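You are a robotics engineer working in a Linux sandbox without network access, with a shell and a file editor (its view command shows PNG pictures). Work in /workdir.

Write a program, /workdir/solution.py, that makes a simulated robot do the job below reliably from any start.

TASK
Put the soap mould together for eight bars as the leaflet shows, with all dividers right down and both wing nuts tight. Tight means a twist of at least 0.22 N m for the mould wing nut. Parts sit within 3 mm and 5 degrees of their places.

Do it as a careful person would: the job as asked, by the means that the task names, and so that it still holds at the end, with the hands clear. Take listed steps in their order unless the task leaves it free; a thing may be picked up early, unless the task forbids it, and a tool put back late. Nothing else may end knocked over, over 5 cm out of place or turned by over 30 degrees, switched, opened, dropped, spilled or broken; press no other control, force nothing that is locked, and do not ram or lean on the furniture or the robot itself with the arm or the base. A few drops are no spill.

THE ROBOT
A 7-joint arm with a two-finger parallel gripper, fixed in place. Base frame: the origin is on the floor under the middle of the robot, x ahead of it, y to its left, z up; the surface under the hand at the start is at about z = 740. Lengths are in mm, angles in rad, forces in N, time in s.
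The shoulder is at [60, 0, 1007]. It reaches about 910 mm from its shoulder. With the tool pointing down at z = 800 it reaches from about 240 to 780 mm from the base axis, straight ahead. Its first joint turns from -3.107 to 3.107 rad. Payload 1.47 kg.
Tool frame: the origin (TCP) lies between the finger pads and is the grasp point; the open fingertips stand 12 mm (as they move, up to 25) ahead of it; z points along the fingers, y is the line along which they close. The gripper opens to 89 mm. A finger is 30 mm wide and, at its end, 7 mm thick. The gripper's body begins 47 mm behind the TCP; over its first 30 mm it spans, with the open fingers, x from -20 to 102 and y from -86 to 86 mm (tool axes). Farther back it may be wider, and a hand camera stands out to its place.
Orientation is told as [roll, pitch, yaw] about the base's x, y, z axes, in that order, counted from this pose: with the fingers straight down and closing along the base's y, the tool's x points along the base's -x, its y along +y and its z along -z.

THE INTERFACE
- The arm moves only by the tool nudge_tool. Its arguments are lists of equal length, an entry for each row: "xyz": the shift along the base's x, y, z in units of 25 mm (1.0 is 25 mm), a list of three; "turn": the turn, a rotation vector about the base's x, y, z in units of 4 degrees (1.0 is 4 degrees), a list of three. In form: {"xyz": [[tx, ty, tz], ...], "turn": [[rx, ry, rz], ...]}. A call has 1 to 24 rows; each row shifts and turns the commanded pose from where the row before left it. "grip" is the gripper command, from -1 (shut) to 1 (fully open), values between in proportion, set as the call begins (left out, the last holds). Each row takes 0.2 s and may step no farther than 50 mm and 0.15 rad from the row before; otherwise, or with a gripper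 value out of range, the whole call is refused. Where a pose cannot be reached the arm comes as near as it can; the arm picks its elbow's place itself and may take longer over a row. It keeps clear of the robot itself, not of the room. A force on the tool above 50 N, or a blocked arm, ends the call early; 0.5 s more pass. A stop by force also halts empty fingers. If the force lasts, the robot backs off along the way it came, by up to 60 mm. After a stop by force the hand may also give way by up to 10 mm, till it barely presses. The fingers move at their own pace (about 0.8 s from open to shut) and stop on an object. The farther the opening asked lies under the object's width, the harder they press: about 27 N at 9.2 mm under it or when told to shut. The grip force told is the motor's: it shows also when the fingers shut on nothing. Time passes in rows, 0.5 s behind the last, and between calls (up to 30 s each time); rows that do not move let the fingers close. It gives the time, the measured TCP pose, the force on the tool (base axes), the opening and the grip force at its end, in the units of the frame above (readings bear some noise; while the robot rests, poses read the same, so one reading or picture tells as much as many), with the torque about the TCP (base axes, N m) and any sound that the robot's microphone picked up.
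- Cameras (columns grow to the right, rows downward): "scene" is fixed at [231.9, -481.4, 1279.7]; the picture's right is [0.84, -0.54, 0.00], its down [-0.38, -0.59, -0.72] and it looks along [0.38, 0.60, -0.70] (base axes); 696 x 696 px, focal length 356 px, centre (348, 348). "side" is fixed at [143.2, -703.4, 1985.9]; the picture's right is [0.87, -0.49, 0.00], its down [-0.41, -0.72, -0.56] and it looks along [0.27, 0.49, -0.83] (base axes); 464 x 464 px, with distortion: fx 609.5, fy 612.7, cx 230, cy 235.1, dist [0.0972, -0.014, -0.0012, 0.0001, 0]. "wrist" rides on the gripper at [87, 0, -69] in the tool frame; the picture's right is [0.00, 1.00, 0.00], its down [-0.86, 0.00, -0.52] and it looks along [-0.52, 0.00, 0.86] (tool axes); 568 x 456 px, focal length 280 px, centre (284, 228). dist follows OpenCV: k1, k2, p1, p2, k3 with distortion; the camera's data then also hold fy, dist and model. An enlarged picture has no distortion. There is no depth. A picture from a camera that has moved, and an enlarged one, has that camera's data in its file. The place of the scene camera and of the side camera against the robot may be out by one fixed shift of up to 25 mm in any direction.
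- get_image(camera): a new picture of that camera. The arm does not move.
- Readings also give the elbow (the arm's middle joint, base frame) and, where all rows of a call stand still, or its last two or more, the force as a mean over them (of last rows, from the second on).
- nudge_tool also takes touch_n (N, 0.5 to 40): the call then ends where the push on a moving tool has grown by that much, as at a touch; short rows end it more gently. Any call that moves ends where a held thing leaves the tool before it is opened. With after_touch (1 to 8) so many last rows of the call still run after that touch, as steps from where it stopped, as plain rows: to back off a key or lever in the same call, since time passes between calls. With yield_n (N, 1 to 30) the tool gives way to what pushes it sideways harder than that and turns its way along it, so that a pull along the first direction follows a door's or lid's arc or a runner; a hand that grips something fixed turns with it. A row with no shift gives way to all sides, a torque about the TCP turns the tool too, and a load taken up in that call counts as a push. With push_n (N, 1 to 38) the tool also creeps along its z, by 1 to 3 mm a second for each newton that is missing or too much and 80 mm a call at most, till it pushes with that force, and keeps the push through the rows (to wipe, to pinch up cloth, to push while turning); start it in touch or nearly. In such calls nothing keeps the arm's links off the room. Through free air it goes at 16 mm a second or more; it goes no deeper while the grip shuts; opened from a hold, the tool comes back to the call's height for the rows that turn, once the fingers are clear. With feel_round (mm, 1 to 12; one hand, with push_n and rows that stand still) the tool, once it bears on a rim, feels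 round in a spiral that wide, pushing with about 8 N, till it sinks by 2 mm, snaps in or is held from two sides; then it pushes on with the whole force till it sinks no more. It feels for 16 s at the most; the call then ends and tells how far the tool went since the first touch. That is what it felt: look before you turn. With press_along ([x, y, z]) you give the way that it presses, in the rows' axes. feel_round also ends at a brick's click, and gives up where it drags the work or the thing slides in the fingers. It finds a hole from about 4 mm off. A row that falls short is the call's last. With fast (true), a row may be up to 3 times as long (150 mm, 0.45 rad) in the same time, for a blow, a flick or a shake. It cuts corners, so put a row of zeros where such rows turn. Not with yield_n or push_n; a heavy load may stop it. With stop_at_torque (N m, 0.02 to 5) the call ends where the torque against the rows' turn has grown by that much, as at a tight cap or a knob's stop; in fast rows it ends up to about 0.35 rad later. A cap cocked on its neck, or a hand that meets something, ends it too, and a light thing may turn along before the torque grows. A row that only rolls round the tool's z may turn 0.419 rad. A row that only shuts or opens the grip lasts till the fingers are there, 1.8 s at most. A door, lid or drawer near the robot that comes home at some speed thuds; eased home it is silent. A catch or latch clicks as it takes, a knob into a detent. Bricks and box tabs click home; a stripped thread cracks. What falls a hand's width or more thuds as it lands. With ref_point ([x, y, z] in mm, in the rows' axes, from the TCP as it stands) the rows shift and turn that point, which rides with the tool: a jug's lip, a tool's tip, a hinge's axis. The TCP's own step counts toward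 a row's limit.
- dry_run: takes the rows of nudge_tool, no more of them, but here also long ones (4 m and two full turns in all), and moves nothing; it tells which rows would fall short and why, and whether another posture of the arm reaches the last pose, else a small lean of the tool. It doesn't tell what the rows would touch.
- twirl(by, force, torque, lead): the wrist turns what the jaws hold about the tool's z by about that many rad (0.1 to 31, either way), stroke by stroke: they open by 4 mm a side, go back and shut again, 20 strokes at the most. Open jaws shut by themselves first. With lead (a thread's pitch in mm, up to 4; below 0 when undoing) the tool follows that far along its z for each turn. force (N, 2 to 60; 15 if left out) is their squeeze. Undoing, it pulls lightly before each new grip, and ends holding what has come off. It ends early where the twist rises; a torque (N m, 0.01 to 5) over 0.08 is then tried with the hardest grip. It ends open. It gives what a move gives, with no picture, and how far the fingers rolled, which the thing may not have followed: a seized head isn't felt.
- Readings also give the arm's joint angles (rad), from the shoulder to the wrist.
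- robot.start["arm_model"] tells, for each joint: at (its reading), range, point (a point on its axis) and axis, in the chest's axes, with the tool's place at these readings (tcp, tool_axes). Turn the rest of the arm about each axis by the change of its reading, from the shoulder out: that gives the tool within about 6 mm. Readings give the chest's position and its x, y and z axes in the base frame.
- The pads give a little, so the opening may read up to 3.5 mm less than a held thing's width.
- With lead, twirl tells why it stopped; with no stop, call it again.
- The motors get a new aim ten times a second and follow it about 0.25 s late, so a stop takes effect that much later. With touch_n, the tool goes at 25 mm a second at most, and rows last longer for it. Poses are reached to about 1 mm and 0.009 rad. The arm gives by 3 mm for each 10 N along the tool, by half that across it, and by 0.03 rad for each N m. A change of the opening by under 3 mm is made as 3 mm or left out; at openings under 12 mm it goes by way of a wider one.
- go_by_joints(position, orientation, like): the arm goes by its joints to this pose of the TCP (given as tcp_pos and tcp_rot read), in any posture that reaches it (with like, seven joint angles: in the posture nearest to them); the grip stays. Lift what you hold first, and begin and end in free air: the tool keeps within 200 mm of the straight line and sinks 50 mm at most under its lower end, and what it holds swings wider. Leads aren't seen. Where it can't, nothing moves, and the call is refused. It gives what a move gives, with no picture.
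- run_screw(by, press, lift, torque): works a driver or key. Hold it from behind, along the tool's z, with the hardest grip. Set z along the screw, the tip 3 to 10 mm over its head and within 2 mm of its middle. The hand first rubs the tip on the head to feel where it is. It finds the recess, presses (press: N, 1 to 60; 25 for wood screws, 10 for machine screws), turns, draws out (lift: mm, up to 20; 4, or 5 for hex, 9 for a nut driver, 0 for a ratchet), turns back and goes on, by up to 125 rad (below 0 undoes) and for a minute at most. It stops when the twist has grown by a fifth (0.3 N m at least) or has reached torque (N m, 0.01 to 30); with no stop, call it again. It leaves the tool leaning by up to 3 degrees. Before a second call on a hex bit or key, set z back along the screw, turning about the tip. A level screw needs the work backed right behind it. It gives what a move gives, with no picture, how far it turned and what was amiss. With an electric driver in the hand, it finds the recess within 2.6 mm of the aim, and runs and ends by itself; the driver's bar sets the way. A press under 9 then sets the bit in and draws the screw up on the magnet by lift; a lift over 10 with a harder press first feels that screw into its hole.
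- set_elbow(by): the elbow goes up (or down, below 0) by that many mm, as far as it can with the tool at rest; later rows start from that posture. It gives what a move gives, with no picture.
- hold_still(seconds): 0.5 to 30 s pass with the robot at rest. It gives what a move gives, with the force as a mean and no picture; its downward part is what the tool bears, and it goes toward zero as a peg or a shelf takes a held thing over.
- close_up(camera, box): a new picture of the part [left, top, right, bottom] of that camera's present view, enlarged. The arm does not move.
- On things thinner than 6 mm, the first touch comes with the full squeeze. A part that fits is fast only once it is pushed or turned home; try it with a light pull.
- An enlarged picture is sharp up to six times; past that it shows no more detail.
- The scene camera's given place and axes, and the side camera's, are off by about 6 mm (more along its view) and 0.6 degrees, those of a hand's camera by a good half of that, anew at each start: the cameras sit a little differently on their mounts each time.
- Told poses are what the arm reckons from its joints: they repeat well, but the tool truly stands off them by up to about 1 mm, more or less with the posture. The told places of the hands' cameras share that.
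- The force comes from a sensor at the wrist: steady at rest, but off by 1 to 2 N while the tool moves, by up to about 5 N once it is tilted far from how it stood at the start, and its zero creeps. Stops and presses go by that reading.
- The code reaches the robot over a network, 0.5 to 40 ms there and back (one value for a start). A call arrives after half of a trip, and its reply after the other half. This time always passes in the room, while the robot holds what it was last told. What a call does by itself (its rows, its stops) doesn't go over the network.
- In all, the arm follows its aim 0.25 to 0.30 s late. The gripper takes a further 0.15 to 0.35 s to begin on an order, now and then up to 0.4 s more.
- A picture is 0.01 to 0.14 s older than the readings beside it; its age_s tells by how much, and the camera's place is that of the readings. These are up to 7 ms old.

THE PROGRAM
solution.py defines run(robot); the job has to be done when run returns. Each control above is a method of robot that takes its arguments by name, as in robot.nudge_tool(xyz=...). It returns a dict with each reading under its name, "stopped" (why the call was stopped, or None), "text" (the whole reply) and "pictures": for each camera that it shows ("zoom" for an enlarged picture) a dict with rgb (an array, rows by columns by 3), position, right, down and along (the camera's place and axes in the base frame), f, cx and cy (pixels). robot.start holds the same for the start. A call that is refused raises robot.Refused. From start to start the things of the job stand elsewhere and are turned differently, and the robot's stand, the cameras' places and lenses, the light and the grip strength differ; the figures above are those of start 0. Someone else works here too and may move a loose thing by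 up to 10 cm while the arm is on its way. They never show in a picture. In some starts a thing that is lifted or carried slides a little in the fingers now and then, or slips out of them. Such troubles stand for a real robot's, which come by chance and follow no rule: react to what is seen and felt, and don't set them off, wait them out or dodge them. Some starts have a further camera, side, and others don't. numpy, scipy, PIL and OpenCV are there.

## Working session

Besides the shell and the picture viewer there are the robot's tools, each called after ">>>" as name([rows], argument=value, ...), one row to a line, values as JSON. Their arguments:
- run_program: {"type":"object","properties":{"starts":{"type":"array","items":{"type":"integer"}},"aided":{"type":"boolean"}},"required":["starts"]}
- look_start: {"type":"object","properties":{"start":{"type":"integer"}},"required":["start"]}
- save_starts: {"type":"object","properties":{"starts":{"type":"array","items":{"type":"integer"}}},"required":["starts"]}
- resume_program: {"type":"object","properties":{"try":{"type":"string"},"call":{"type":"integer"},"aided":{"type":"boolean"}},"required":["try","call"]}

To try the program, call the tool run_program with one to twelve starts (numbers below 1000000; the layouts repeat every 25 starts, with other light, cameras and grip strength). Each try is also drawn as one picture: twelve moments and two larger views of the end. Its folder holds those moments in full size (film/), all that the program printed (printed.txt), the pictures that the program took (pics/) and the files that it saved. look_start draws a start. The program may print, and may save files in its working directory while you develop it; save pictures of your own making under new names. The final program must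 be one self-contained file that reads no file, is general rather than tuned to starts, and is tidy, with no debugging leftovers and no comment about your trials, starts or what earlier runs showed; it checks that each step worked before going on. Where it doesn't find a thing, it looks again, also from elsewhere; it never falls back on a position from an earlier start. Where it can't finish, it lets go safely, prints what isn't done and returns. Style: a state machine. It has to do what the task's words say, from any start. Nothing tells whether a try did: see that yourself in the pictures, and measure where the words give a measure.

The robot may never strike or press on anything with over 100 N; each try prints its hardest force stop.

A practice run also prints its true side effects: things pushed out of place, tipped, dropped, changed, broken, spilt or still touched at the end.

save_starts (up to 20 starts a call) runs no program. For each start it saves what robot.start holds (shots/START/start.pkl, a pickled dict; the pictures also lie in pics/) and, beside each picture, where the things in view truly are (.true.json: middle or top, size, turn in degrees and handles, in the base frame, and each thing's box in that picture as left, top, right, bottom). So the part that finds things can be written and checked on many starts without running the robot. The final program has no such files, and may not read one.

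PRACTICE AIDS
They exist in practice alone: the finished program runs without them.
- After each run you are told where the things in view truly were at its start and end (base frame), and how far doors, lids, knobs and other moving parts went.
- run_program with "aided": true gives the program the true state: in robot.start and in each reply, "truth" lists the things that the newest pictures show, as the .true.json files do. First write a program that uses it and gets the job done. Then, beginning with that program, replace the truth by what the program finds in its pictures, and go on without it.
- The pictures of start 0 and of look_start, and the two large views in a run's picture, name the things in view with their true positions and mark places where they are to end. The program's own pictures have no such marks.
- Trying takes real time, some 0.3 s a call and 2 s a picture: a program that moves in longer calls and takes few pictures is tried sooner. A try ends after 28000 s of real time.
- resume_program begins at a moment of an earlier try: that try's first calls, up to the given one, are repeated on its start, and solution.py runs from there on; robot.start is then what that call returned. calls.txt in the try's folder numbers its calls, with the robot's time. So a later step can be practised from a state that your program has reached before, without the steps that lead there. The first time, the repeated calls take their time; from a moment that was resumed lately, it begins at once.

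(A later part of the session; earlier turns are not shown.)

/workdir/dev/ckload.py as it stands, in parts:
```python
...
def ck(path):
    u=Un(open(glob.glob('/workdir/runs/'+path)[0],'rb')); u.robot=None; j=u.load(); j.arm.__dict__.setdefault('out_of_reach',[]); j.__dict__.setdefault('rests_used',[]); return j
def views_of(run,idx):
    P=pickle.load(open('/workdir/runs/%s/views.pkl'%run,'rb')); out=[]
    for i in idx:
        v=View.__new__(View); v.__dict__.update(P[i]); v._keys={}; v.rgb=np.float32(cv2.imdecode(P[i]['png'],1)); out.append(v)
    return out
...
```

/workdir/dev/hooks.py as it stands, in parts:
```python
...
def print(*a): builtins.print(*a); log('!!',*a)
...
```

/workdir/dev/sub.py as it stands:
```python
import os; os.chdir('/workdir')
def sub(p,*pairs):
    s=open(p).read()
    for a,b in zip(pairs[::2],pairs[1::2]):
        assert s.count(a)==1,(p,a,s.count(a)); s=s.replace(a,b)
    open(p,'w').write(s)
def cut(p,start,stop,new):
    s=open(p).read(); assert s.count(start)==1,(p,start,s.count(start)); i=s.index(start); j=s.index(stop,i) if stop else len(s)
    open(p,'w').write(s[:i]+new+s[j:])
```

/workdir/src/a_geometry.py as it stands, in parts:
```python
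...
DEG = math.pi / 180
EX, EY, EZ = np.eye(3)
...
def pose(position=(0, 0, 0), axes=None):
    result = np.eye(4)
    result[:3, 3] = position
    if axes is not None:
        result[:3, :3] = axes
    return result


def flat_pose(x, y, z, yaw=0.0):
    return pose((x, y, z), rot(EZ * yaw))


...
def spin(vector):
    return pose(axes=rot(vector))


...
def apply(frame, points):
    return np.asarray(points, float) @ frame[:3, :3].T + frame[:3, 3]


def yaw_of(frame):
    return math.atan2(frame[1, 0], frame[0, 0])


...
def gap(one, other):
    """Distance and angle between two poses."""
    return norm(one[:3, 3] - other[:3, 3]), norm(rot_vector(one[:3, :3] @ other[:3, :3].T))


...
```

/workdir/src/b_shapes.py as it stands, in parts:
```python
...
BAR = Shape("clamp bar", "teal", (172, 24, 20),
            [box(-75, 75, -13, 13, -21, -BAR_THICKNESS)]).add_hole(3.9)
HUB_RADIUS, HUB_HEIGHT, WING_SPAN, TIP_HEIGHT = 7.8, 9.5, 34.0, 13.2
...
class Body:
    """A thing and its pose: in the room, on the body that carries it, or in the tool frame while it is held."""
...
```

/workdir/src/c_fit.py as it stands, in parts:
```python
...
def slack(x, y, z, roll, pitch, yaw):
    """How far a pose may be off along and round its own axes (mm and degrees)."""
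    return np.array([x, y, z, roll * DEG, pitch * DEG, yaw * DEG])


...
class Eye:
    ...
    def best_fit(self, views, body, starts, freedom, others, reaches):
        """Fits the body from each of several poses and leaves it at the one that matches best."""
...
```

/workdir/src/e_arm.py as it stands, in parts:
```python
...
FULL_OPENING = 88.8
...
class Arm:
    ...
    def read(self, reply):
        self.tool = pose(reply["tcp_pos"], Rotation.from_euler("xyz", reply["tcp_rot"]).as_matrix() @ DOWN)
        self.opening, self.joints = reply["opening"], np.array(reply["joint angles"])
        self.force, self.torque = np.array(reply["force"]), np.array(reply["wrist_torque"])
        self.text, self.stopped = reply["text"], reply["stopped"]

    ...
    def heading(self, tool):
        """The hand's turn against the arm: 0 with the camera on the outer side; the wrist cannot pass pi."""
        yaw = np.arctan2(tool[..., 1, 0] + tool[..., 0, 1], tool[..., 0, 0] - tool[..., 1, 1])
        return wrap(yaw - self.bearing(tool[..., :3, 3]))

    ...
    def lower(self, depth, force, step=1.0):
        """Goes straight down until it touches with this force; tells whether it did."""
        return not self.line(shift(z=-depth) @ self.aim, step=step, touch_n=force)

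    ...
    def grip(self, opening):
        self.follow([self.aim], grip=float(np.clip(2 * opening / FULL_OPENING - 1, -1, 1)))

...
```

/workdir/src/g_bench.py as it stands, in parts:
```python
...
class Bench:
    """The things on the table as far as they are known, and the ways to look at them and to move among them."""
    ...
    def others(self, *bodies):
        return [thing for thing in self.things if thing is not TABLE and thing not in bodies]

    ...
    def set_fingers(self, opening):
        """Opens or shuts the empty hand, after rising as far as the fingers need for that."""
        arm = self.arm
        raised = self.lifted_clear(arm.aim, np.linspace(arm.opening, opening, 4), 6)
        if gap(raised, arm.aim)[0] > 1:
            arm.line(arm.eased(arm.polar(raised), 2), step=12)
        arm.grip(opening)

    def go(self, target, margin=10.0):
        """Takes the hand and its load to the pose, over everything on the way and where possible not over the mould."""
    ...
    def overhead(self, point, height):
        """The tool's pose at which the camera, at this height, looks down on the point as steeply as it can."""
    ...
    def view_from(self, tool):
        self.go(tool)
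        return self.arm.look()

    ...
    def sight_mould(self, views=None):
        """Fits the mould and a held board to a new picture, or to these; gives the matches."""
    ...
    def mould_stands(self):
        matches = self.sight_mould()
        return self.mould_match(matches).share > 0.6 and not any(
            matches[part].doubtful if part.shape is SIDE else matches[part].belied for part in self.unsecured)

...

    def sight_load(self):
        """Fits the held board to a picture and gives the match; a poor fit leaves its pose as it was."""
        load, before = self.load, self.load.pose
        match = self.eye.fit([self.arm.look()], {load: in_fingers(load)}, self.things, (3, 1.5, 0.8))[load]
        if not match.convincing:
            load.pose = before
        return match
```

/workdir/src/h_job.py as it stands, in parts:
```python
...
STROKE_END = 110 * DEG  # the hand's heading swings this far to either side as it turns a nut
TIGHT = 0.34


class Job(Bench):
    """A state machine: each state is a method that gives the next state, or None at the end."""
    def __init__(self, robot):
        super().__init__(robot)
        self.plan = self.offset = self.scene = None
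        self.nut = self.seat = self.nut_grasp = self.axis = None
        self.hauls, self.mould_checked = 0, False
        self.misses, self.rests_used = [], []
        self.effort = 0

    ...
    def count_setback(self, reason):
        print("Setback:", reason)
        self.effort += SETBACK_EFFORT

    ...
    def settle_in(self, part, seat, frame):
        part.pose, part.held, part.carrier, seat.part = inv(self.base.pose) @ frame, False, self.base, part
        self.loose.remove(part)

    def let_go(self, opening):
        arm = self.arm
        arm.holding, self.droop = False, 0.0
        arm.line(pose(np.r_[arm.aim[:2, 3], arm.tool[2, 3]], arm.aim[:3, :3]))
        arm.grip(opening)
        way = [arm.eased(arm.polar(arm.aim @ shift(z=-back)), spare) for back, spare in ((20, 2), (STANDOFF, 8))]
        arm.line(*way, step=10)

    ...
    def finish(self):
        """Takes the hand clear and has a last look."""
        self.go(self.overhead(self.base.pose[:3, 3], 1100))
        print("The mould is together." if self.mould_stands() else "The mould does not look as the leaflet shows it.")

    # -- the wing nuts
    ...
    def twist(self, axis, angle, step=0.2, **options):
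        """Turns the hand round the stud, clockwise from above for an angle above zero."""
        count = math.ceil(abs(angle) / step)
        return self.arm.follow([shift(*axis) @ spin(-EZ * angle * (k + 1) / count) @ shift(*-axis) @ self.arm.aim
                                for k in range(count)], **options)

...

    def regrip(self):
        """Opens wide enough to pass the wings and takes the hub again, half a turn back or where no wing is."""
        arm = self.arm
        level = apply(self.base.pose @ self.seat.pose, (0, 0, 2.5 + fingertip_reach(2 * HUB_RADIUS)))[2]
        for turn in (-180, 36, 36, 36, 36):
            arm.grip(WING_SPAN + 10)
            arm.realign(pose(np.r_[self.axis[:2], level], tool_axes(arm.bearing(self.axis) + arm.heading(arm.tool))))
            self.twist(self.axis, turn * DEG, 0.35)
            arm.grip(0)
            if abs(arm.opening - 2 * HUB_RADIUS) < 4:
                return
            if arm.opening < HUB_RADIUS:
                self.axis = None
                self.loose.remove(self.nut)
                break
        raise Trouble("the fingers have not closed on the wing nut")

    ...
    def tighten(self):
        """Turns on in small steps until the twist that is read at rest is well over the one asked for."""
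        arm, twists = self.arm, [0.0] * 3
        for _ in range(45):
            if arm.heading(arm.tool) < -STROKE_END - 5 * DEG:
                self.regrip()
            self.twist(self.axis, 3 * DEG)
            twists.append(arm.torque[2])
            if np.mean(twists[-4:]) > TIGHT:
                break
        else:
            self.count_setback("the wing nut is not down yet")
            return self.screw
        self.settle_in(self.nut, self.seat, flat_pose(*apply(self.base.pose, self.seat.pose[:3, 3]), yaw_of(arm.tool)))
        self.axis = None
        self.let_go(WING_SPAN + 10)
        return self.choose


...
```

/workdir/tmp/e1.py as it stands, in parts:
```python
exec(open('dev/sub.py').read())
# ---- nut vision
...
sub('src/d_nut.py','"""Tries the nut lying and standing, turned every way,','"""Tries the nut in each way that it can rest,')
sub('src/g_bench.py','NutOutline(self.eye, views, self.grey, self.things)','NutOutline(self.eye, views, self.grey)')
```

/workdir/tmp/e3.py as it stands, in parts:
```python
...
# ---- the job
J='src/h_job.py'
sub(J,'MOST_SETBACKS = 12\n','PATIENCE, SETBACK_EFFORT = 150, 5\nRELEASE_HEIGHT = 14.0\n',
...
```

```bash
cd /workdir; cut -c1-170 runs/064_start310/log.txt | head -100
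```

```text
{'tcp_pos': [575.2, 140.8, 854.0], 'tcp_rot': [-0.003, -0.005, 1.491], 'force': [0.4, 0.4, -0.5], 'wrist_torque': [-0.02, 0.09, -0.02], 'opening': 15.5, 'stopped': "stopp
   T  [('teal', [576.0, 142.0, 813.0], -78.0, 0), ('moul', [575.0, 142.0, 838.0], 85.0, 0)]
 #1 n1 grip=-0.01 p 575.2 140.8 854.0 F 0.4 0.2 0.5 M -0.02 0.05 0.00 o43.5  e 0.0 0.0 0.0
 #2 n1  p 576.1 140.2 851.2 F 0.6 0.1 0.4 M -0.01 0.08 0.00 o43.5  e 0.4 -1.1 0.7
 #3 n9  p 575.8 140.7 851.0 F 0.2 0.2 0.7 M -0.03 0.03 -0.01 o43.5  e 0.1 -0.6 0.5
   T  [('teal', [576.0, 142.0, 813.0], -78.0, 0), ('moul', [575.0, 142.0, 838.0], 85.0, 0)]
 #4 n1 grip=-1.0 p 575.4 141.0 850.7 F -2.1 0.7 0.9 M -0.06 0.11 -0.01 o15.5  e -0.3 -0.3 0.2
 #5 n16 stop_=0.12 p 575.6 141.9 850.0 F 0.1 2.9 0.4 M -0.02 0.03 0.02 o15.5  e -0.1 0.6 -0.5
   T  [('teal', [576.0, 142.0, 813.0], -78.0, 0), ('moul', [576.0, 142.0, 837.0], -96.0, 0)]
 #6 n1 grip=-0.01 p 576.1 140.4 851.0 F 1.0 0.4 0.4 M -0.05 0.15 0.00 o44.5  e 0.4 -0.9 0.5
 #7 n1  p 576.1 140.4 851.0 F 0.9 0.2 0.5 M -0.03 0.12 0.00 o44.5  e 0.3 -1.0 0.5
 #8 n9  p 576.0 140.9 850.2 F 0.5 0.2 0.7 M -0.02 0.08 0.00 o44.5  e 0.2 -0.5 -0.3
   T  [('teal', [576.0, 142.0, 813.0], -78.0, 0), ('moul', [576.0, 142.0, 837.0], -96.0, 0)]
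 #9 n1 grip=-1.0 p 575.6 140.7 850.7 F -1.9 0.7 1.4 M -0.04 0.12 0.00 o15.5  e -0.2 -0.7 0.2
 #10 n16 stop_=0.12 p 575.6 141.7 850.2 F -1.0 2.7 0.9 M 0.07 -0.01 0.02 o15.5  e -0.2 0.3 -0.3
   T  [('teal', [576.0, 142.0, 813.0], -78.0, 0), ('moul', [576.0, 142.0, 837.0], 84.0, 0)]
 #11 n1 grip=-0.01 p 576.4 140.5 850.7 F 0.8 0.3 0.8 M -0.04 0.10 -0.01 o43.5  e 0.6 -0.9 0.2
 #12 n1  p 576.4 140.5 850.7 F 0.8 0.3 0.8 M -0.04 0.11 0.00 o43.5  e 0.5 -1.1 0.2
 #13 n9  p 575.9 141.1 851.0 F 0.5 0.4 0.8 M -0.06 0.07 -0.01 o43.5  e 0.0 -0.5 0.5
   T  [('teal', [576.0, 142.0, 813.0], -78.0, 0), ('moul', [576.0, 142.0, 837.0], 84.0, 0)]
 #14 n1 grip=-1.0 p 575.4 140.8 850.7 F -1.1 0.2 0.6 M -0.04 0.12 0.00 o15.5  e -0.5 -0.8 0.2
 #15 n16 stop_=0.12 p 575.7 141.8 849.9 F -0.5 2.8 0.9 M -0.02 0.04 0.03 o15.5  e -0.2 0.2 -0.6
   T  [('teal', [576.0, 142.0, 813.0], -78.0, 0), ('moul', [576.0, 142.0, 836.0], -96.0, 0)]
 #16 n1 grip=-0.01 p 576.3 140.4 851.0 F 0.8 0.1 0.7 M -0.01 0.10 0.00 o43.5  e 0.4 -1.2 0.5
 #17 n1  p 576.3 140.5 851.0 F 0.8 0.2 0.5 M -0.02 0.11 0.00 o43.5  e 0.4 -1.2 0.5
 #18 n9  p 576.0 140.5 850.3 F 0.4 0.0 0.2 M 0.00 0.04 0.00 o43.5  e 0.1 -1.2 -0.2
   T  [('teal', [576.0, 142.0, 813.0], -78.0, 0), ('moul', [576.0, 142.0, 836.0], -96.0, 0)]
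 #19 n1 grip=-1.0 p 575.6 141.0 850.5 F -1.2 -0.6 0.6 M 0.02 0.09 0.00 o15.5  e -0.3 -0.7 0.0
 #20 n16 stop_=0.12 p 575.7 141.8 849.9 F -1.8 2.5 0.5 M -0.01 0.01 0.03 o15.5  e -0.2 0.1 -0.6
   T  [('teal', [576.0, 142.0, 813.0], -78.0, 0), ('moul', [576.0, 142.0, 836.0], 85.0, 0)]
 #21 n1 grip=-0.01 p 576.3 140.5 850.9 F 0.3 0.0 0.4 M 0.00 0.03 0.00 o43.5  e 0.4 -1.2 0.4
 #22 n1  p 576.6 141.5 850.8 F 0.8 0.4 0.5 M -0.05 0.11 0.00 o43.5  e 0.7 -0.4 0.3
 #23 n9  p 576.3 141.2 850.6 F 0.5 0.6 0.6 M -0.09 0.05 0.00 o43.5  e 0.4 -0.7 0.1
   T  [('teal', [576.0, 142.0, 813.0], -78.0, 0), ('moul', [576.0, 142.0, 836.0], 85.0, 0)]
 #24 n1 grip=-1.0 p 575.7 141.1 850.4 F -2.0 0.6 0.8 M -0.09 0.13 0.00 o15.5  e -0.2 -0.8 -0.1
 #25 n16 stop_=0.12 p 576.0 141.6 849.9 F -2.2 0.9 0.2 M -0.06 0.08 0.03 o15.5  e 0.1 -0.3 -0.6
   T  [('teal', [576.0, 142.0, 813.0], -78.0, 0), ('moul', [576.0, 142.0, 835.0], -95.0, 0)]
 #26 n1 grip=-0.01 p 576.4 141.0 850.6 F 0.6 0.5 0.5 M -0.06 0.08 0.00 o43.5  e 0.5 -0.9 0.1
 #27 n1  p 576.3 141.0 850.4 F 0.7 0.3 0.5 M -0.04 0.09 0.00 o43.5  e 0.4 -0.9 -0.1
 #28 n9  p 576.6 141.5 850.6 F 0.0 0.7 0.2 M -0.10 -0.01 0.00 o43.5  e 0.7 -0.4 0.1
   T  [('teal', [576.0, 142.0, 813.0], -78.0, 0), ('moul', [576.0, 142.0, 835.0], -95.0, 0)]
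 #29 n1 grip=-1.0 p 575.3 141.3 850.3 F -1.5 1.3 0.4 M 0.04 0.14 0.00 o15.5  e -0.6 -0.6 -0.2
 #30 n16 stop_=0.12 p 575.5 141.5 849.8 F -2.1 1.5 0.2 M -0.09 0.06 0.03 o15.5  e -0.4 -0.4 -0.7
   T  [('teal', [576.0, 142.0, 813.0], -78.0, 0), ('moul', [576.0, 142.0, 835.0], 85.0, 0)]
 #31 n1 grip=-0.01 p 576.6 141.2 850.8 F 0.5 0.4 0.7 M -0.06 0.06 0.00 o43.5  e 0.7 -0.7 0.3
 #32 n1  p 576.6 141.2 850.8 F 0.3 0.4 0.5 M -0.05 0.04 0.00 o43.5  e 0.8 -0.7 0.3
 #33 n9  p 575.4 141.1 851.0 F 0.2 0.0 0.5 M 0.01 0.02 0.01 o43.5  e -0.4 -0.8 0.5
   T  [('teal', [576.0, 142.0, 813.0], -78.0, 0), ('moul', [576.0, 142.0, 835.0], 85.0, 0)]
 #34 n1 grip=-1.0 p 575.6 141.4 850.8 F -1.2 0.5 0.7 M -0.05 0.11 0.00 o15.5  e -0.2 -0.5 0.3
 #35 n16 stop_=0.12 p 575.9 140.9 849.9 F 0.6 0.6 0.1 M -0.06 0.02 -0.04 o15.5  e 0.1 -1.0 -0.6
   T  [('teal', [576.0, 142.0, 813.0], -78.0, 0), ('moul', [576.0, 141.0, 834.0], -96.0, 0)]
 #36 n1 grip=-0.01 p 576.2 141.3 850.9 F 0.5 0.3 0.3 M -0.03 0.06 0.00 o43.5  e 0.4 -0.6 0.4
 #37 n1  p 576.3 141.2 851.0 F 0.7 0.1 0.2 M -0.01 0.09 0.00 o43.5  e 0.4 -0.7 0.5
 #38 n9  p 576.0 141.0 850.9 F 1.0 0.6 0.4 M -0.09 0.15 0.00 o43.5  e 0.1 -0.9 0.4
   T  [('teal', [576.0, 142.0, 813.0], -78.0, 0), ('moul', [576.0, 141.0, 834.0], -96.0, 0)]
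 #39 n1 grip=-1.0 p 575.5 140.8 850.4 F -0.7 -0.1 0.8 M -0.04 0.08 0.00 o15.5  e -0.4 -1.1 -0.1
 #40 n16 stop_=0.12 p 576.0 141.6 849.8 F -3.6 1.1 0.3 M -0.07 -0.06 0.03 o15.5  e 0.1 -0.3 -0.7
   T  [('teal', [576.0, 142.0, 813.0], -78.0, 0), ('moul', [576.0, 141.0, 834.0], 84.0, 0)]
 #41 n1 grip=-0.01 p 576.9 141.4 850.8 F 0.2 0.3 1.2 M -0.04 0.02 0.00 o43.5  e 1.0 -0.5 0.3
 #42 n1  p 576.9 141.4 850.8 F 0.4 0.4 0.8 M -0.06 0.05 0.00 o43.5  e 1.1 -0.6 0.3
 #43 n9  p 576.7 140.7 850.4 F 0.5 0.5 0.5 M -0.06 0.06 0.00 o43.5  e 0.9 -1.3 -0.1
   T  [('teal', [576.0, 142.0, 813.0], -78.0, 0), ('moul', [576.0, 141.0, 834.0], 84.0, 0)]
 #44 n1 grip=-1.0 p 575.6 141.4 850.2 F -2.4 0.5 1.1 M -0.06 0.06 0.01 o15.5  e -0.2 -0.6 -0.3
 #45 n16 stop_=0.12 p 575.8 141.6 849.7 F -2.1 0.9 0.4 M -0.01 0.08 0.04 o15.5  e 0.0 -0.4 -0.8
   T  [('teal', [576.0, 142.0, 813.0], -78.0, 0), ('moul', [576.0, 141.0, 833.0], -96.0, 0)]
 #46 n1 grip=-0.01 p 576.8 141.0 850.8 F 0.3 0.4 0.7 M -0.06 0.03 0.00 o43.5  e 1.0 -1.0 0.3
 #47 n1  p 576.7 141.0 850.7 F 0.2 0.3 0.4 M -0.04 0.02 0.00 o43.5  e 0.9 -1.0 0.2
 #48 n9  p 576.0 141.5 850.3 F 0.4 0.9 0.3 M -0.12 0.04 0.01 o43.5  e 0.2 -0.5 -0.2
   T  [('teal', [576.0, 142.0, 813.0], -78.0, 0), ('moul', [576.0, 141.0, 833.0], -96.0, 0)]
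 #49 n1 grip=-1.0 p 575.6 141.1 850.4 F -2.0 -0.5 0.8 M -0.06 0.08 0.01 o15.5  e -0.2 -0.9 -0.1
 #50 n16 stop_=0.12 p 575.7 141.6 850.0 F -2.9 1.0 0.3 M -0.06 0.00 0.04 o15.5  e -0.1 -0.4 -0.5
   T  [('teal', [576.0, 142.0, 813.0], -78.0, 0), ('moul', [576.0, 141.0, 833.0], 84.0, 0)]
 #51 n1 grip=-0.01 p 576.7 141.3 850.8 F 0.4 0.5 0.7 M -0.08 0.05 0.00 o43.5  e 0.9 -0.7 0.3
 #52 n1  p 576.7 141.3 850.7 F 0.5 0.8 0.7 M -0.12 0.05 0.01 o43.5  e 1.0 -0.8 0.2
 #53 n9  p 576.6 141.5 850.5 F 0.8 0.7 0.8 M -0.10 0.11 0.00 o43.5  e 0.9 -0.6 0.0
   T  [('teal', [576.0, 142.0, 813.0], -78.0, 0), ('moul', [576.0, 141.0, 833.0], 84.0, 0)]
 #54 n1 grip=-1.0 p 575.6 141.5 850.2 F -2.0 0.4 1.0 M -0.08 0.09 0.01 o15.5  e -0.1 -0.6 -0.3
 #55 n16 stop_=0.12 p 575.8 141.1 850.0 F -0.6 -0.5 0.8 M -0.01 0.05 -0.09 o15.5 TORQ14: e 0.0 0.0 0.0
   T  [('teal', [576.0, 142.0, 813.0], -78.0, 0), ('moul', [576.0, 141.0, 832.0], -49.0, 0)]
```

>>> resume_program(try="062_start310", call=732, aided=true)

```text
start 310: the program ran to its end; ended at 1194 s after 9 calls; force stops 0; side effects: mould nut0 is still touched; picture: runs/065_start310/film.png
truly, at the start (base frame, mm): soap mould base middle [457.0, 117.0, 786.0], turned -168.0 degrees; long mould side middle [392.0, 412.0, 768.0], turned -55.0 degrees; long mould side middle [585.0, 432.0, 774.0], turned 90.0 degrees; short mould end middle [535.0, -87.0, 771.0], turned -180.0 degrees; short mould end middle [535.0, -263.0, 771.0], turned 0.0 degrees; long divider middle [535.0, 432.0, 771.0], turned -90.0 degrees; cross divider middle [535.0, -131.0, 771.0], turned 0.0 degrees; cross divider middle [535.0, -175.0, 771.0], turned 0.0 degrees; cross divider middle [535.0, -219.0, 771.0], turned 0.0 degrees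; teal clamp bar middle [756.0, 399.0, 750.0], turned -139.0 degrees; teal clamp bar middle [711.0, -161.0, 750.0], turned 2.0 degrees; mould wing nut middle [503.0, -363.0, 748.0], turned 96.0 degrees; mould wing nut middle [684.0, -255.0, 748.0], turned 130.0 degrees
truly, at the end (base frame, mm): soap mould base middle [456.0, 117.0, 786.0], turned -169.0 degrees; long mould side middle [443.0, 183.0, 783.0], turned -169.0 degrees; long mould side middle [470.0, 52.0, 783.0], turned 11.0 degrees; short mould end middle [350.0, 97.0, 786.0], turned -78.0 degrees; short mould end middle [562.0, 139.0, 786.0], turned 101.0 degrees; long divider middle [457.0, 118.0, 786.0], turned -169.0 degrees; cross divider middle [405.0, 107.0, 786.0], turned 101.0 degrees; cross divider middle [456.0, 118.0, 786.0], turned 101.0 degrees; cross divider middle [508.0, 127.0, 786.0], turned 101.0 degrees; teal clamp bar middle [576.0, 142.0, 813.0], turned -78.0 degrees; teal clamp bar middle [337.0, 94.0, 813.0], turned 102.0 degrees; mould wing nut middle [576.0, 142.0, 832.0], turned -56.0 degrees; mould wing nut middle [337.0, 93.0, 832.0], turned -97.0 degrees; soap mould leaflet middle [951.0, 2.0, 873.0], turned -90.0 degrees
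```

```bash
cd /workdir; cut -c1-250 runs/065_start310/log.txt | head -40
```

```text
{'tcp_pos': [575.6, 141.5, 849.6], 'tcp_rot': [0.005, 0.002, 1.489], 'force': [-1.9, 1.3, 0.6], 'wrist_torque': [-0.09, 0.04, -0.01], 'opening': 15.5, 'stopped': None}
   T  [('teal', [576.0, 142.0, 813.0], -78.0, 0), ('moul', [576.0, 142.0, 833.0], 82.0, 0)]
 #1 n1 grip=-0.01 p 576.1 141.8 850.8 F 0.6 0.6 0.9 M -0.09 0.08 0.00 o43.5  e 0.5 0.3 1.2
 #2 n1  p 576.7 141.4 851.7 F 0.4 0.4 0.5 M -0.06 0.04 0.00 o43.5  e 1.0 0.1 1.2
 #3 n9  p 576.3 141.4 851.7 F 0.1 0.7 0.6 M -0.11 0.00 0.00 o43.5  e 0.6 0.1 1.2
   T  [('teal', [576.0, 142.0, 813.0], -78.0, 0), ('moul', [576.0, 142.0, 833.0], 82.0, 0)]
 #4 n1 grip=-1.0 p 575.6 141.8 851.8 F -1.8 1.0 1.5 M -0.11 0.12 -0.01 o15.5  e -0.1 0.5 1.3
 #5 n16 stop_=0.12 p 576.1 140.9 851.4 F 0.2 0.5 0.4 M -0.09 0.04 -0.08 o15.5 TORQ13: e 0.0 0.0 0.0
   T  [('teal', [576.0, 142.0, 813.0], -78.0, 0), ('moul', [576.0, 142.0, 832.0], -56.0, 0)]
```

```bash
cd /workdir; rm -rf src_bak12; cp -r src src_bak12; sed -n 8,12p src/f_plan.py; grep -n "class Match" -A32 src/c_fit.py; grep -n "def best_fit" -A16 src/c_fit.py; python3 - <<'E'
exec(open('dev/sub.py').read())
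sub('src/g_bench.py','''    def sight_load(self):''','''    def skew(self, seat, view):
        """By what angle the view shows the clamp bar of this seat to be turned round its stud."""
        square = self.base.pose @ seat.pose
        bar, starts = Body(BAR, square), [square @ spin(EZ * turn * DEG) for turn in (0, -2, 2, -4, 4, -6, 6)]
        match = self.eye.best_fit([view], bar, starts, slack(1, 1, 0.2, 0.1, 0.1, 1), self.others(seat.part),
                                  (2.5, 1.5, 0.8))
        return gap(square, bar.pose)[1] if match.convincing else math.inf

    def sight_load(self):''')
sub('src/h_job.py',
'''TIGHT = 0.34
''','''TIGHT = 0.34
MOST_SKEW = 2.5 * DEG
''',
'''        self.hauls, self.mould_checked = 0, False''','''        self.hauls, self.squarings, self.mould_checked = 0, 0, False''',
'''        self.go(self.overhead(self.base.pose[:3, 3], 1100))
        print("The mould is together." if self.mould_stands() else "The mould does not look as the leaflet shows it.")
''','''        view = self.view_from(self.overhead(self.base.pose[:3, 3], 1100))
        done = self.mould_stands() and all(self.skew(seat, view) < 4 * DEG for seat in self.seats if seat.shape is BAR)
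        print("The mould is together." if done else "The mould does not look as the leaflet shows it.")
''',
'''    def regrip(self):
        """Opens wide enough to pass the wings and takes the hub again, half a turn back or where no wing is."""''',
'''    def regrip(self, degrees=-180):
        """Opens wide enough to pass the wings and takes the hub again, so much farther round or where no wing is."""''',
'''        for turn in (-180, 36, 36, 36, 36):''','''        for turn in (degrees, 36, 36, 36, 36):''',
'''        self.settle_in(self.nut, self.seat, flat_pose(*apply(self.base.pose, self.seat.pose[:3, 3]), yaw_of(arm.tool)))
        self.axis = None
        self.let_go(WING_SPAN + 10)
        return self.choose
''','''        self.nut.pose = flat_pose(*apply(self.base.pose, self.seat.pose[:3, 3]), yaw_of(arm.tool))
        self.let_go(WING_SPAN + 10)
        return self.check_bar

    def check_bar(self):
        """Looks whether the clamp bar still lies square under its tight nut."""
        over_nut, bar_seat = self.arm.aim, self.seats[self.seats.index(self.seat) - 2]
        self.set_fingers(FULL_OPENING)
        view = self.view_from(self.overhead(self.axis, 1050))
        self.sight_mould([view])
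        if self.skew(bar_seat, view) > MOST_SKEW and self.squarings < 4:
            self.count_setback("a clamp bar has turned under its wing nut")
            self.go(over_nut)
            return self.square_bar
        self.settle_in(self.nut, self.seat, self.nut.pose)
        self.axis, self.squarings = None, 0
        return self.choose

    def square_bar(self):
        """Slackens the nut until its wings lie along the bar, and shuts the fingers on the bar to turn that back."""
        arm = self.arm
        self.squarings += 1
        self.regrip(0)
        self.twist(self.axis, arm.heading(arm.tool) - STROKE_END, 0.08)
        self.regrip(180)
        self.twist(self.axis, -((yaw_of(self.base.pose) + math.pi / 2 - yaw_of(arm.aim)) % math.pi))
        arm.grip(WING_SPAN + 10)
        if not arm.lower(10, 4, step=1.5):
            arm.grip(0)
        self.regrip(0)
        return self.screw
''')
E
awk 'length>120' src/*.py; grep -n "def yaw_of" -A3 src/a_geometry.py; sed -n 136,153p src/g_bench.py
cat > dev/skew.py <<'E'
exec(open('/workdir/dev/ckload.py').read())
for run in sorted(glob.glob('/workdir/runs/05[45]_*')+glob.glob('/workdir/runs/060_*')):
    run=os.path.basename(run)
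    try:
        c=max(int(f.split('ck_')[1].split('_')[0]) for f in glob.glob('/workdir/runs/%s/ck_*_choose.pkl'%run))
        j=ck('%s/ck_%d_choose.pkl'%(run,c)); v=views_of(run,[-1])[0]
    except Exception as e: builtins.print(run,e); continue
    j.sight_mould([v]); ms=[]
    log=lambda *a: ms.append(a[2]) if 'best' in a[0] else None
    t=time.time(); builtins.print(run,[round(j.skew(s,v)/DEG,2) for s in j.seats if s.shape is BAR],ms,'%.1fs'%(time.time()-t))
E
python3 dev/skew.py
```

```text
@dataclass(eq=False)
class Seat:
    """A place in the mould, in the frame of the base; a part meets it `entry` mm before it is home."""
107:class Match:
108-    """How many of a body's edge points were in sight and how many were found; `ends` counts the crosswise ones."""
109-    seen: int = 0
110-    found: float = 0.0
111-    ends: float = 0.0
112-
113-    @property
114-    def share(self):
115-        return self.found / max(self.seen, 1)
116-
117-    @property
118-    def merit(self):
119-        return 2 * self.found - self.seen + 2 * self.ends
120-
121-    @property
122-    def convincing(self):
123-        return self.seen > 15 and self.share > 0.7
124-
125-    @property
126-    def doubtful(self):
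127-        return self.seen > 40 and self.share < 0.56
128-
129-    @property
130-    def belied(self):
131-        return self.seen > 40 and self.share < 0.35
132-
133-
134-class Eye:
135-    """The wrist camera: fits the edges of known shapes to its pictures."""
136-
137-    def __init__(self, picture, tool):
138-        axes = np.array([picture["right"], picture["down"], picture["along"]], float).T
139-        self.mount = inv(tool) @ pose(picture["position"], Rotation.from_matrix(axes).as_matrix())
275:    def best_fit(self, views, body, starts, freedom, others, reaches):
276-        """Fits the body from each of several poses and leaves it at the one that matches best."""
277-        trials = []
278-        for start in starts:
279-            body.pose = start
280-            trials.append((self.fit(views, {body: freedom}, others, reaches)[body], body.pose))
281-        match, body.pose = max(trials, key=lambda trial: trial[0].merit)
282-        return match
283-
284-
59:def yaw_of(frame):
60-    return math.atan2(frame[1, 0], frame[0, 0])
61-
62-
    def view_from(self, tool):
        self.go(tool)
        return self.arm.look()

    def scan_table(self, mirrored=False):
        """Views of the whole table; mirrored, the near and the far viewpoints change places."""
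        spots = [self.arm.shoulder + (1030 - distance if mirrored else distance) * rot(EZ * bearing * DEG)[:, 0]
                 for bearing, distance in SURVEY_SPOTS]
        views = [self.view_from(self.overhead(spot, 1170)) for spot in spots]
        self.grey = np.median([view.grey() for view in views], axis=0)
        return views

    def scan_round(self, point, height=1090.0):
        """Views of the surroundings of a point from four sides."""
        turn = rot(EZ * self.arm.bearing(point))
        return [self.view_from(self.overhead(point + turn @ (out, aside, 0), height))
                for out, aside in ((-90, -70), (50, -90), (70, 70), (-70, 90))]

054_start202 [np.float64(0.83), inf] ['95/110 e14', '67/110 e14'] 0.5s
054_start205 [Errno 2] No such file or directory: '/workdir/runs/054_start205/views.pkl'
054_start209 [Errno 2] No such file or directory: '/workdir/runs/054_start209/views.pkl'
054_start213 [Errno 2] No such file or directory: '/workdir/runs/054_start213/views.pkl'
055_start201 [Errno 2] No such file or directory: '/workdir/runs/055_start201/views.pkl'
055_start206 [np.float64(0.52), np.float64(0.27)] ['93/98 e10', '110/110 e14'] 0.4s
055_start210 [Errno 2] No such file or directory: '/workdir/runs/055_start210/views.pkl'
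055_start215 [Errno 2] No such file or directory: '/workdir/runs/055_start215/views.pkl'
060_start19 [np.float64(0.38), inf] ['62/86 e14', '65/111 e14'] 0.4s
060_start24 [inf, inf] ['32/58 e0', '69/110 e14'] 0.4s
060_start36 [np.float64(0.02), np.float64(0.35)] ['40/57 e0', '104/109 e14'] 0.4s
060_start44 [np.float64(0.03), np.float64(3.74)] ['82/88 e14', '93/110 e14'] 0.4s
060_start48 [inf, np.float64(0.25)] ['66/105 e12', '112/113 e14'] 0.4s
060_start49 [np.float64(0.62), inf] ['54/58 e0', '69/111 e14'] 0.4s
```

```bash
cd /workdir; python3 - <<'E'
exec(open('dev/sub.py').read())
sub('src/g_bench.py','return gap(square, bar.pose)[1] if match.convincing else math.inf','return math.inf if match.belied else gap(square, bar.pose)[1]')
E
python3 dev/skew.py | grep -v Errno; cat > dev/x25.py <<'E'
_home=Job.home
def home(self):
    h=_home(self); s=self.plan.seat
    return h@spin(EZ*math.copysign(3.6,s.pose[0,3])*DEG) if s.shape is BAR else h
Job.home=home
_skew=Bench.skew
def skew(self,*a):
    r=_skew(self,*a); print('skew %.2f'%(r/DEG)); return r
Bench.skew=skew
E
./mk dev/x25.py
```

```text
054_start202 [np.float64(0.83), np.float64(0.1)] ['95/110 e14', '67/110 e14'] 0.4s
055_start206 [np.float64(0.52), np.float64(0.27)] ['93/98 e10', '110/110 e14'] 0.4s
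060_start19 [np.float64(0.38), np.float64(0.12)] ['62/86 e14', '65/111 e14'] 0.4s
060_start24 [np.float64(0.04), np.float64(0.18)] ['32/58 e0', '69/110 e14'] 0.4s
060_start36 [np.float64(0.02), np.float64(0.35)] ['40/57 e0', '104/109 e14'] 0.3s
060_start44 [np.float64(0.03), np.float64(3.74)] ['82/88 e14', '93/110 e14'] 0.4s
060_start48 [np.float64(0.21), np.float64(0.25)] ['66/105 e12', '112/113 e14'] 0.4s
060_start49 [np.float64(0.62), np.float64(0.2)] ['54/58 e0', '69/111 e14'] 0.3s
```

>>> run_program(starts=[306,312,314,319])

```text
start 306: the program ran to its end; ended at 1296 s after 845 calls; force stops 0; side effects: none; picture: runs/066_start306/film.png
truly, at the start (base frame, mm): soap mould base middle [546.0, 3.0, 786.0], turned 89.0 degrees; long mould side middle [286.0, 143.0, 768.0], turned -67.0 degrees; long mould side middle [585.0, 332.0, 774.0], turned 90.0 degrees; short mould end middle [535.0, -187.0, 771.0], turned -180.0 degrees; short mould end middle [535.0, -363.0, 771.0], turned 0.0 degrees; long divider middle [535.0, 332.0, 771.0], turned -90.0 degrees; cross divider middle [535.0, -231.0, 771.0], turned 0.0 degrees; cross divider middle [535.0, -275.0, 771.0], turned 0.0 degrees; cross divider middle [535.0, -319.0, 771.0], turned 0.0 degrees; teal clamp bar middle [671.0, 317.0, 750.0], turned -74.0 degrees; teal clamp bar middle [695.0, -182.0, 750.0], turned 103.0 degrees; mould wing nut middle [441.0, -416.0, 748.0], turned 148.0 degrees; mould wing nut middle [583.0, -479.0, 748.0], turned -19.0 degrees
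truly, at the end (base frame, mm): soap mould base middle [546.0, 4.0, 786.0], turned 89.0 degrees; long mould side middle [479.0, 5.0, 783.0], turned -91.0 degrees; long mould side middle [613.0, 2.0, 783.0], turned 89.0 degrees; short mould end middle [549.0, 111.0, 786.0], turned 179.0 degrees; short mould end middle [544.0, -105.0, 786.0], turned -1.0 degrees; long divider middle [546.0, 4.0, 786.0], turned -91.0 degrees; cross divider middle [548.0, 56.0, 786.0], turned -1.0 degrees; cross divider middle [546.0, 4.0, 786.0], turned -1.0 degrees; cross divider middle [546.0, -49.0, 786.0], turned -1.0 degrees; teal clamp bar middle [544.0, -118.0, 813.0], turned 179.0 degrees; teal clamp bar middle [548.0, 126.0, 813.0], turned 179.0 degrees; mould wing nut middle [549.0, 126.0, 832.0], turned -102.0 degrees; mould wing nut middle [544.0, -118.0, 832.0], turned 50.0 degrees; soap mould leaflet middle [890.0, 112.0, 873.0], turned -100.0 degrees
skew 3.12
Setback: a clamp bar has turned under its wing nut
skew 0.30
skew 3.87
Setback: a clamp bar has turned under its wing nut
skew 0.12
skew 0.64
skew 0.07
The mould is together.

start 312: the program ran to its end; ended at 1425 s after 946 calls; force stops 0; side effects: none; picture: runs/066_start312/film.png
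truly, at the start (base frame, mm): soap mould base middle [646.0, 3.0, 786.0], turned 91.0 degrees; long mould side middle [421.0, 393.0, 751.0], turned -75.0 degrees; long mould side middle [585.0, 332.0, 774.0], turned 90.0 degrees; short mould end middle [535.0, -187.0, 771.0], turned -180.0 degrees; short mould end middle [535.0, -363.0, 771.0], turned 0.0 degrees; long divider middle [535.0, 332.0, 771.0], turned -90.0 degrees; cross divider middle [535.0, -231.0, 771.0], turned 0.0 degrees; cross divider middle [535.0, -275.0, 771.0], turned 0.0 degrees; cross divider middle [535.0, -319.0, 771.0], turned 0.0 degrees; teal clamp bar middle [718.0, 323.0, 750.0], turned 118.0 degrees; teal clamp bar middle [710.0, -291.0, 750.0], turned -119.0 degrees; mould wing nut middle [366.0, -452.0, 748.0], turned 64.0 degrees; mould wing nut middle [613.0, -433.0, 748.0], turned 38.0 degrees
truly, at the end (base frame, mm): soap mould base middle [646.0, 3.0, 786.0], turned 91.0 degrees; long mould side middle [713.0, 4.0, 783.0], turned 91.0 degrees; long mould side middle [578.0, 3.0, 783.0], turned -89.0 degrees; short mould end middle [644.0, 112.0, 786.0], turned -179.0 degrees; short mould end middle [647.0, -105.0, 786.0], turned 0.0 degrees; long divider middle [646.0, 3.0, 786.0], turned 91.0 degrees; cross divider middle [646.0, 3.0, 786.0], turned 1.0 degrees; cross divider middle [646.0, -49.0, 786.0], turned 1.0 degrees; cross divider middle [645.0, 55.0, 786.0], turned 1.0 degrees; teal clamp bar middle [644.0, 125.0, 813.0], turned -179.0 degrees; teal clamp bar middle [647.0, -119.0, 813.0], turned -179.0 degrees; mould wing nut middle [647.0, -119.0, 832.0], turned -134.0 degrees; mould wing nut middle [644.0, 125.0, 832.0], turned -109.0 degrees; soap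 mould leaflet middle [955.0, 65.0, 873.0], turned -89.0 degrees
skew 3.53
Setback: a clamp bar has turned under its wing nut
skew 0.43
skew 3.69
Setback: a clamp bar has turned under its wing nut
skew 0.25
skew 0.44
skew 0.26
The mould is together.

start 314: the program ran to its end; ended at 1387 s after 874 calls; force stops 0; side effects: none; picture: runs/066_start314/film.png
truly, at the start (base frame, mm): soap mould base middle [480.0, 64.0, 786.0], turned 1.0 degrees; long mould side middle [783.0, 342.0, 768.0], turned 76.0 degrees; long mould side middle [585.0, 332.0, 774.0], turned 90.0 degrees; short mould end middle [535.0, -187.0, 771.0], turned -180.0 degrees; short mould end middle [535.0, -363.0, 771.0], turned 0.0 degrees; long divider middle [535.0, 332.0, 771.0], turned -90.0 degrees; cross divider middle [535.0, -231.0, 771.0], turned 0.0 degrees; cross divider middle [535.0, -275.0, 771.0], turned 0.0 degrees; cross divider middle [535.0, -319.0, 771.0], turned 0.0 degrees; teal clamp bar middle [684.0, 290.0, 750.0], turned -79.0 degrees; teal clamp bar middle [758.0, -403.0, 750.0], turned 175.0 degrees; mould wing nut middle [482.0, -457.0, 748.0], turned 107.0 degrees; mould wing nut middle [589.0, -486.0, 748.0], turned -30.0 degrees
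truly, at the end (base frame, mm): soap mould base middle [480.0, 64.0, 786.0], turned 1.0 degrees; long mould side middle [479.0, 131.0, 783.0], turned -179.0 degrees; long mould side middle [481.0, -3.0, 783.0], turned 1.0 degrees; short mould end middle [372.0, 62.0, 786.0], turned -89.0 degrees; short mould end middle [588.0, 66.0, 786.0], turned 90.0 degrees; long divider middle [480.0, 64.0, 786.0], turned -179.0 degrees; cross divider middle [532.0, 65.0, 786.0], turned 91.0 degrees; cross divider middle [428.0, 63.0, 786.0], turned -89.0 degrees; cross divider middle [480.0, 63.0, 786.0], turned 91.0 degrees; teal clamp bar middle [602.0, 65.0, 813.0], turned -89.0 degrees; teal clamp bar middle [358.0, 62.0, 813.0], turned -89.0 degrees; mould wing nut middle [602.0, 65.0, 832.0], turned -119.0 degrees; mould wing nut middle [358.0, 62.0, 832.0], turned -105.0 degrees
skew 3.68
Setback: a clamp bar has turned under its wing nut
skew 0.34
skew 3.60
Setback: a clamp bar has turned under its wing nut
skew 0.24
skew 0.39
skew 0.10
The mould is together.

start 319: the program ran to its end; ended at 1613 s after 1055 calls; force stops 0; side effects: none; picture: runs/066_start319/film.png
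truly, at the start (base frame, mm): soap mould base middle [726.0, -45.0, 786.0], turned -20.0 degrees; long mould side middle [535.0, 232.0, 774.0], turned -90.0 degrees; long mould side middle [417.0, 52.0, 768.0], turned -59.0 degrees; short mould end middle [585.0, -287.0, 771.0], turned -180.0 degrees; short mould end middle [585.0, -463.0, 771.0], turned 0.0 degrees; long divider middle [585.0, 232.0, 771.0], turned -90.0 degrees; cross divider middle [585.0, -331.0, 771.0], turned 0.0 degrees; cross divider middle [585.0, -375.0, 771.0], turned 0.0 degrees; cross divider middle [585.0, -419.0, 771.0], turned 0.0 degrees; teal clamp bar middle [739.0, 245.0, 750.0], turned 66.0 degrees; teal clamp bar middle [796.0, -303.0, 750.0], turned -66.0 degrees; mould wing nut middle [359.0, -447.0, 748.0], turned 142.0 degrees; mould wing nut middle [432.0, -308.0, 748.0], turned 85.0 degrees
truly, at the end (base frame, mm): soap mould base middle [636.0, -47.0, 786.0], turned -38.0 degrees; long mould side middle [678.0, 6.0, 783.0], turned 142.0 degrees; long mould side middle [596.0, -100.0, 783.0], turned -38.0 degrees; short mould end middle [551.0, 19.0, 786.0], turned -128.0 degrees; short mould end middle [722.0, -113.0, 786.0], turned 52.0 degrees; long divider middle [637.0, -47.0, 786.0], turned 142.0 degrees; cross divider middle [595.0, -15.0, 786.0], turned -128.0 degrees; cross divider middle [678.0, -79.0, 786.0], turned 52.0 degrees; cross divider middle [637.0, -48.0, 786.0], turned 52.0 degrees; teal clamp bar middle [733.0, -122.0, 813.0], turned 52.0 degrees; teal clamp bar middle [540.0, 28.0, 813.0], turned 53.0 degrees; mould wing nut middle [733.0, -122.0, 832.0], turned -129.0 degrees; mould wing nut middle [540.0, 28.0, 832.0], turned -118.0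 degrees; soap mould leaflet middle [1014.0, -80.0, 873.0], turned -90.0 degrees
skew 3.56
Setback: a clamp bar has turned under its wing nut
skew 0.25
skew 3.51
Setback: a clamp bar has turned under its wing nut
skew 0.06
skew 0.28
skew 0.04
The mould is together.
```

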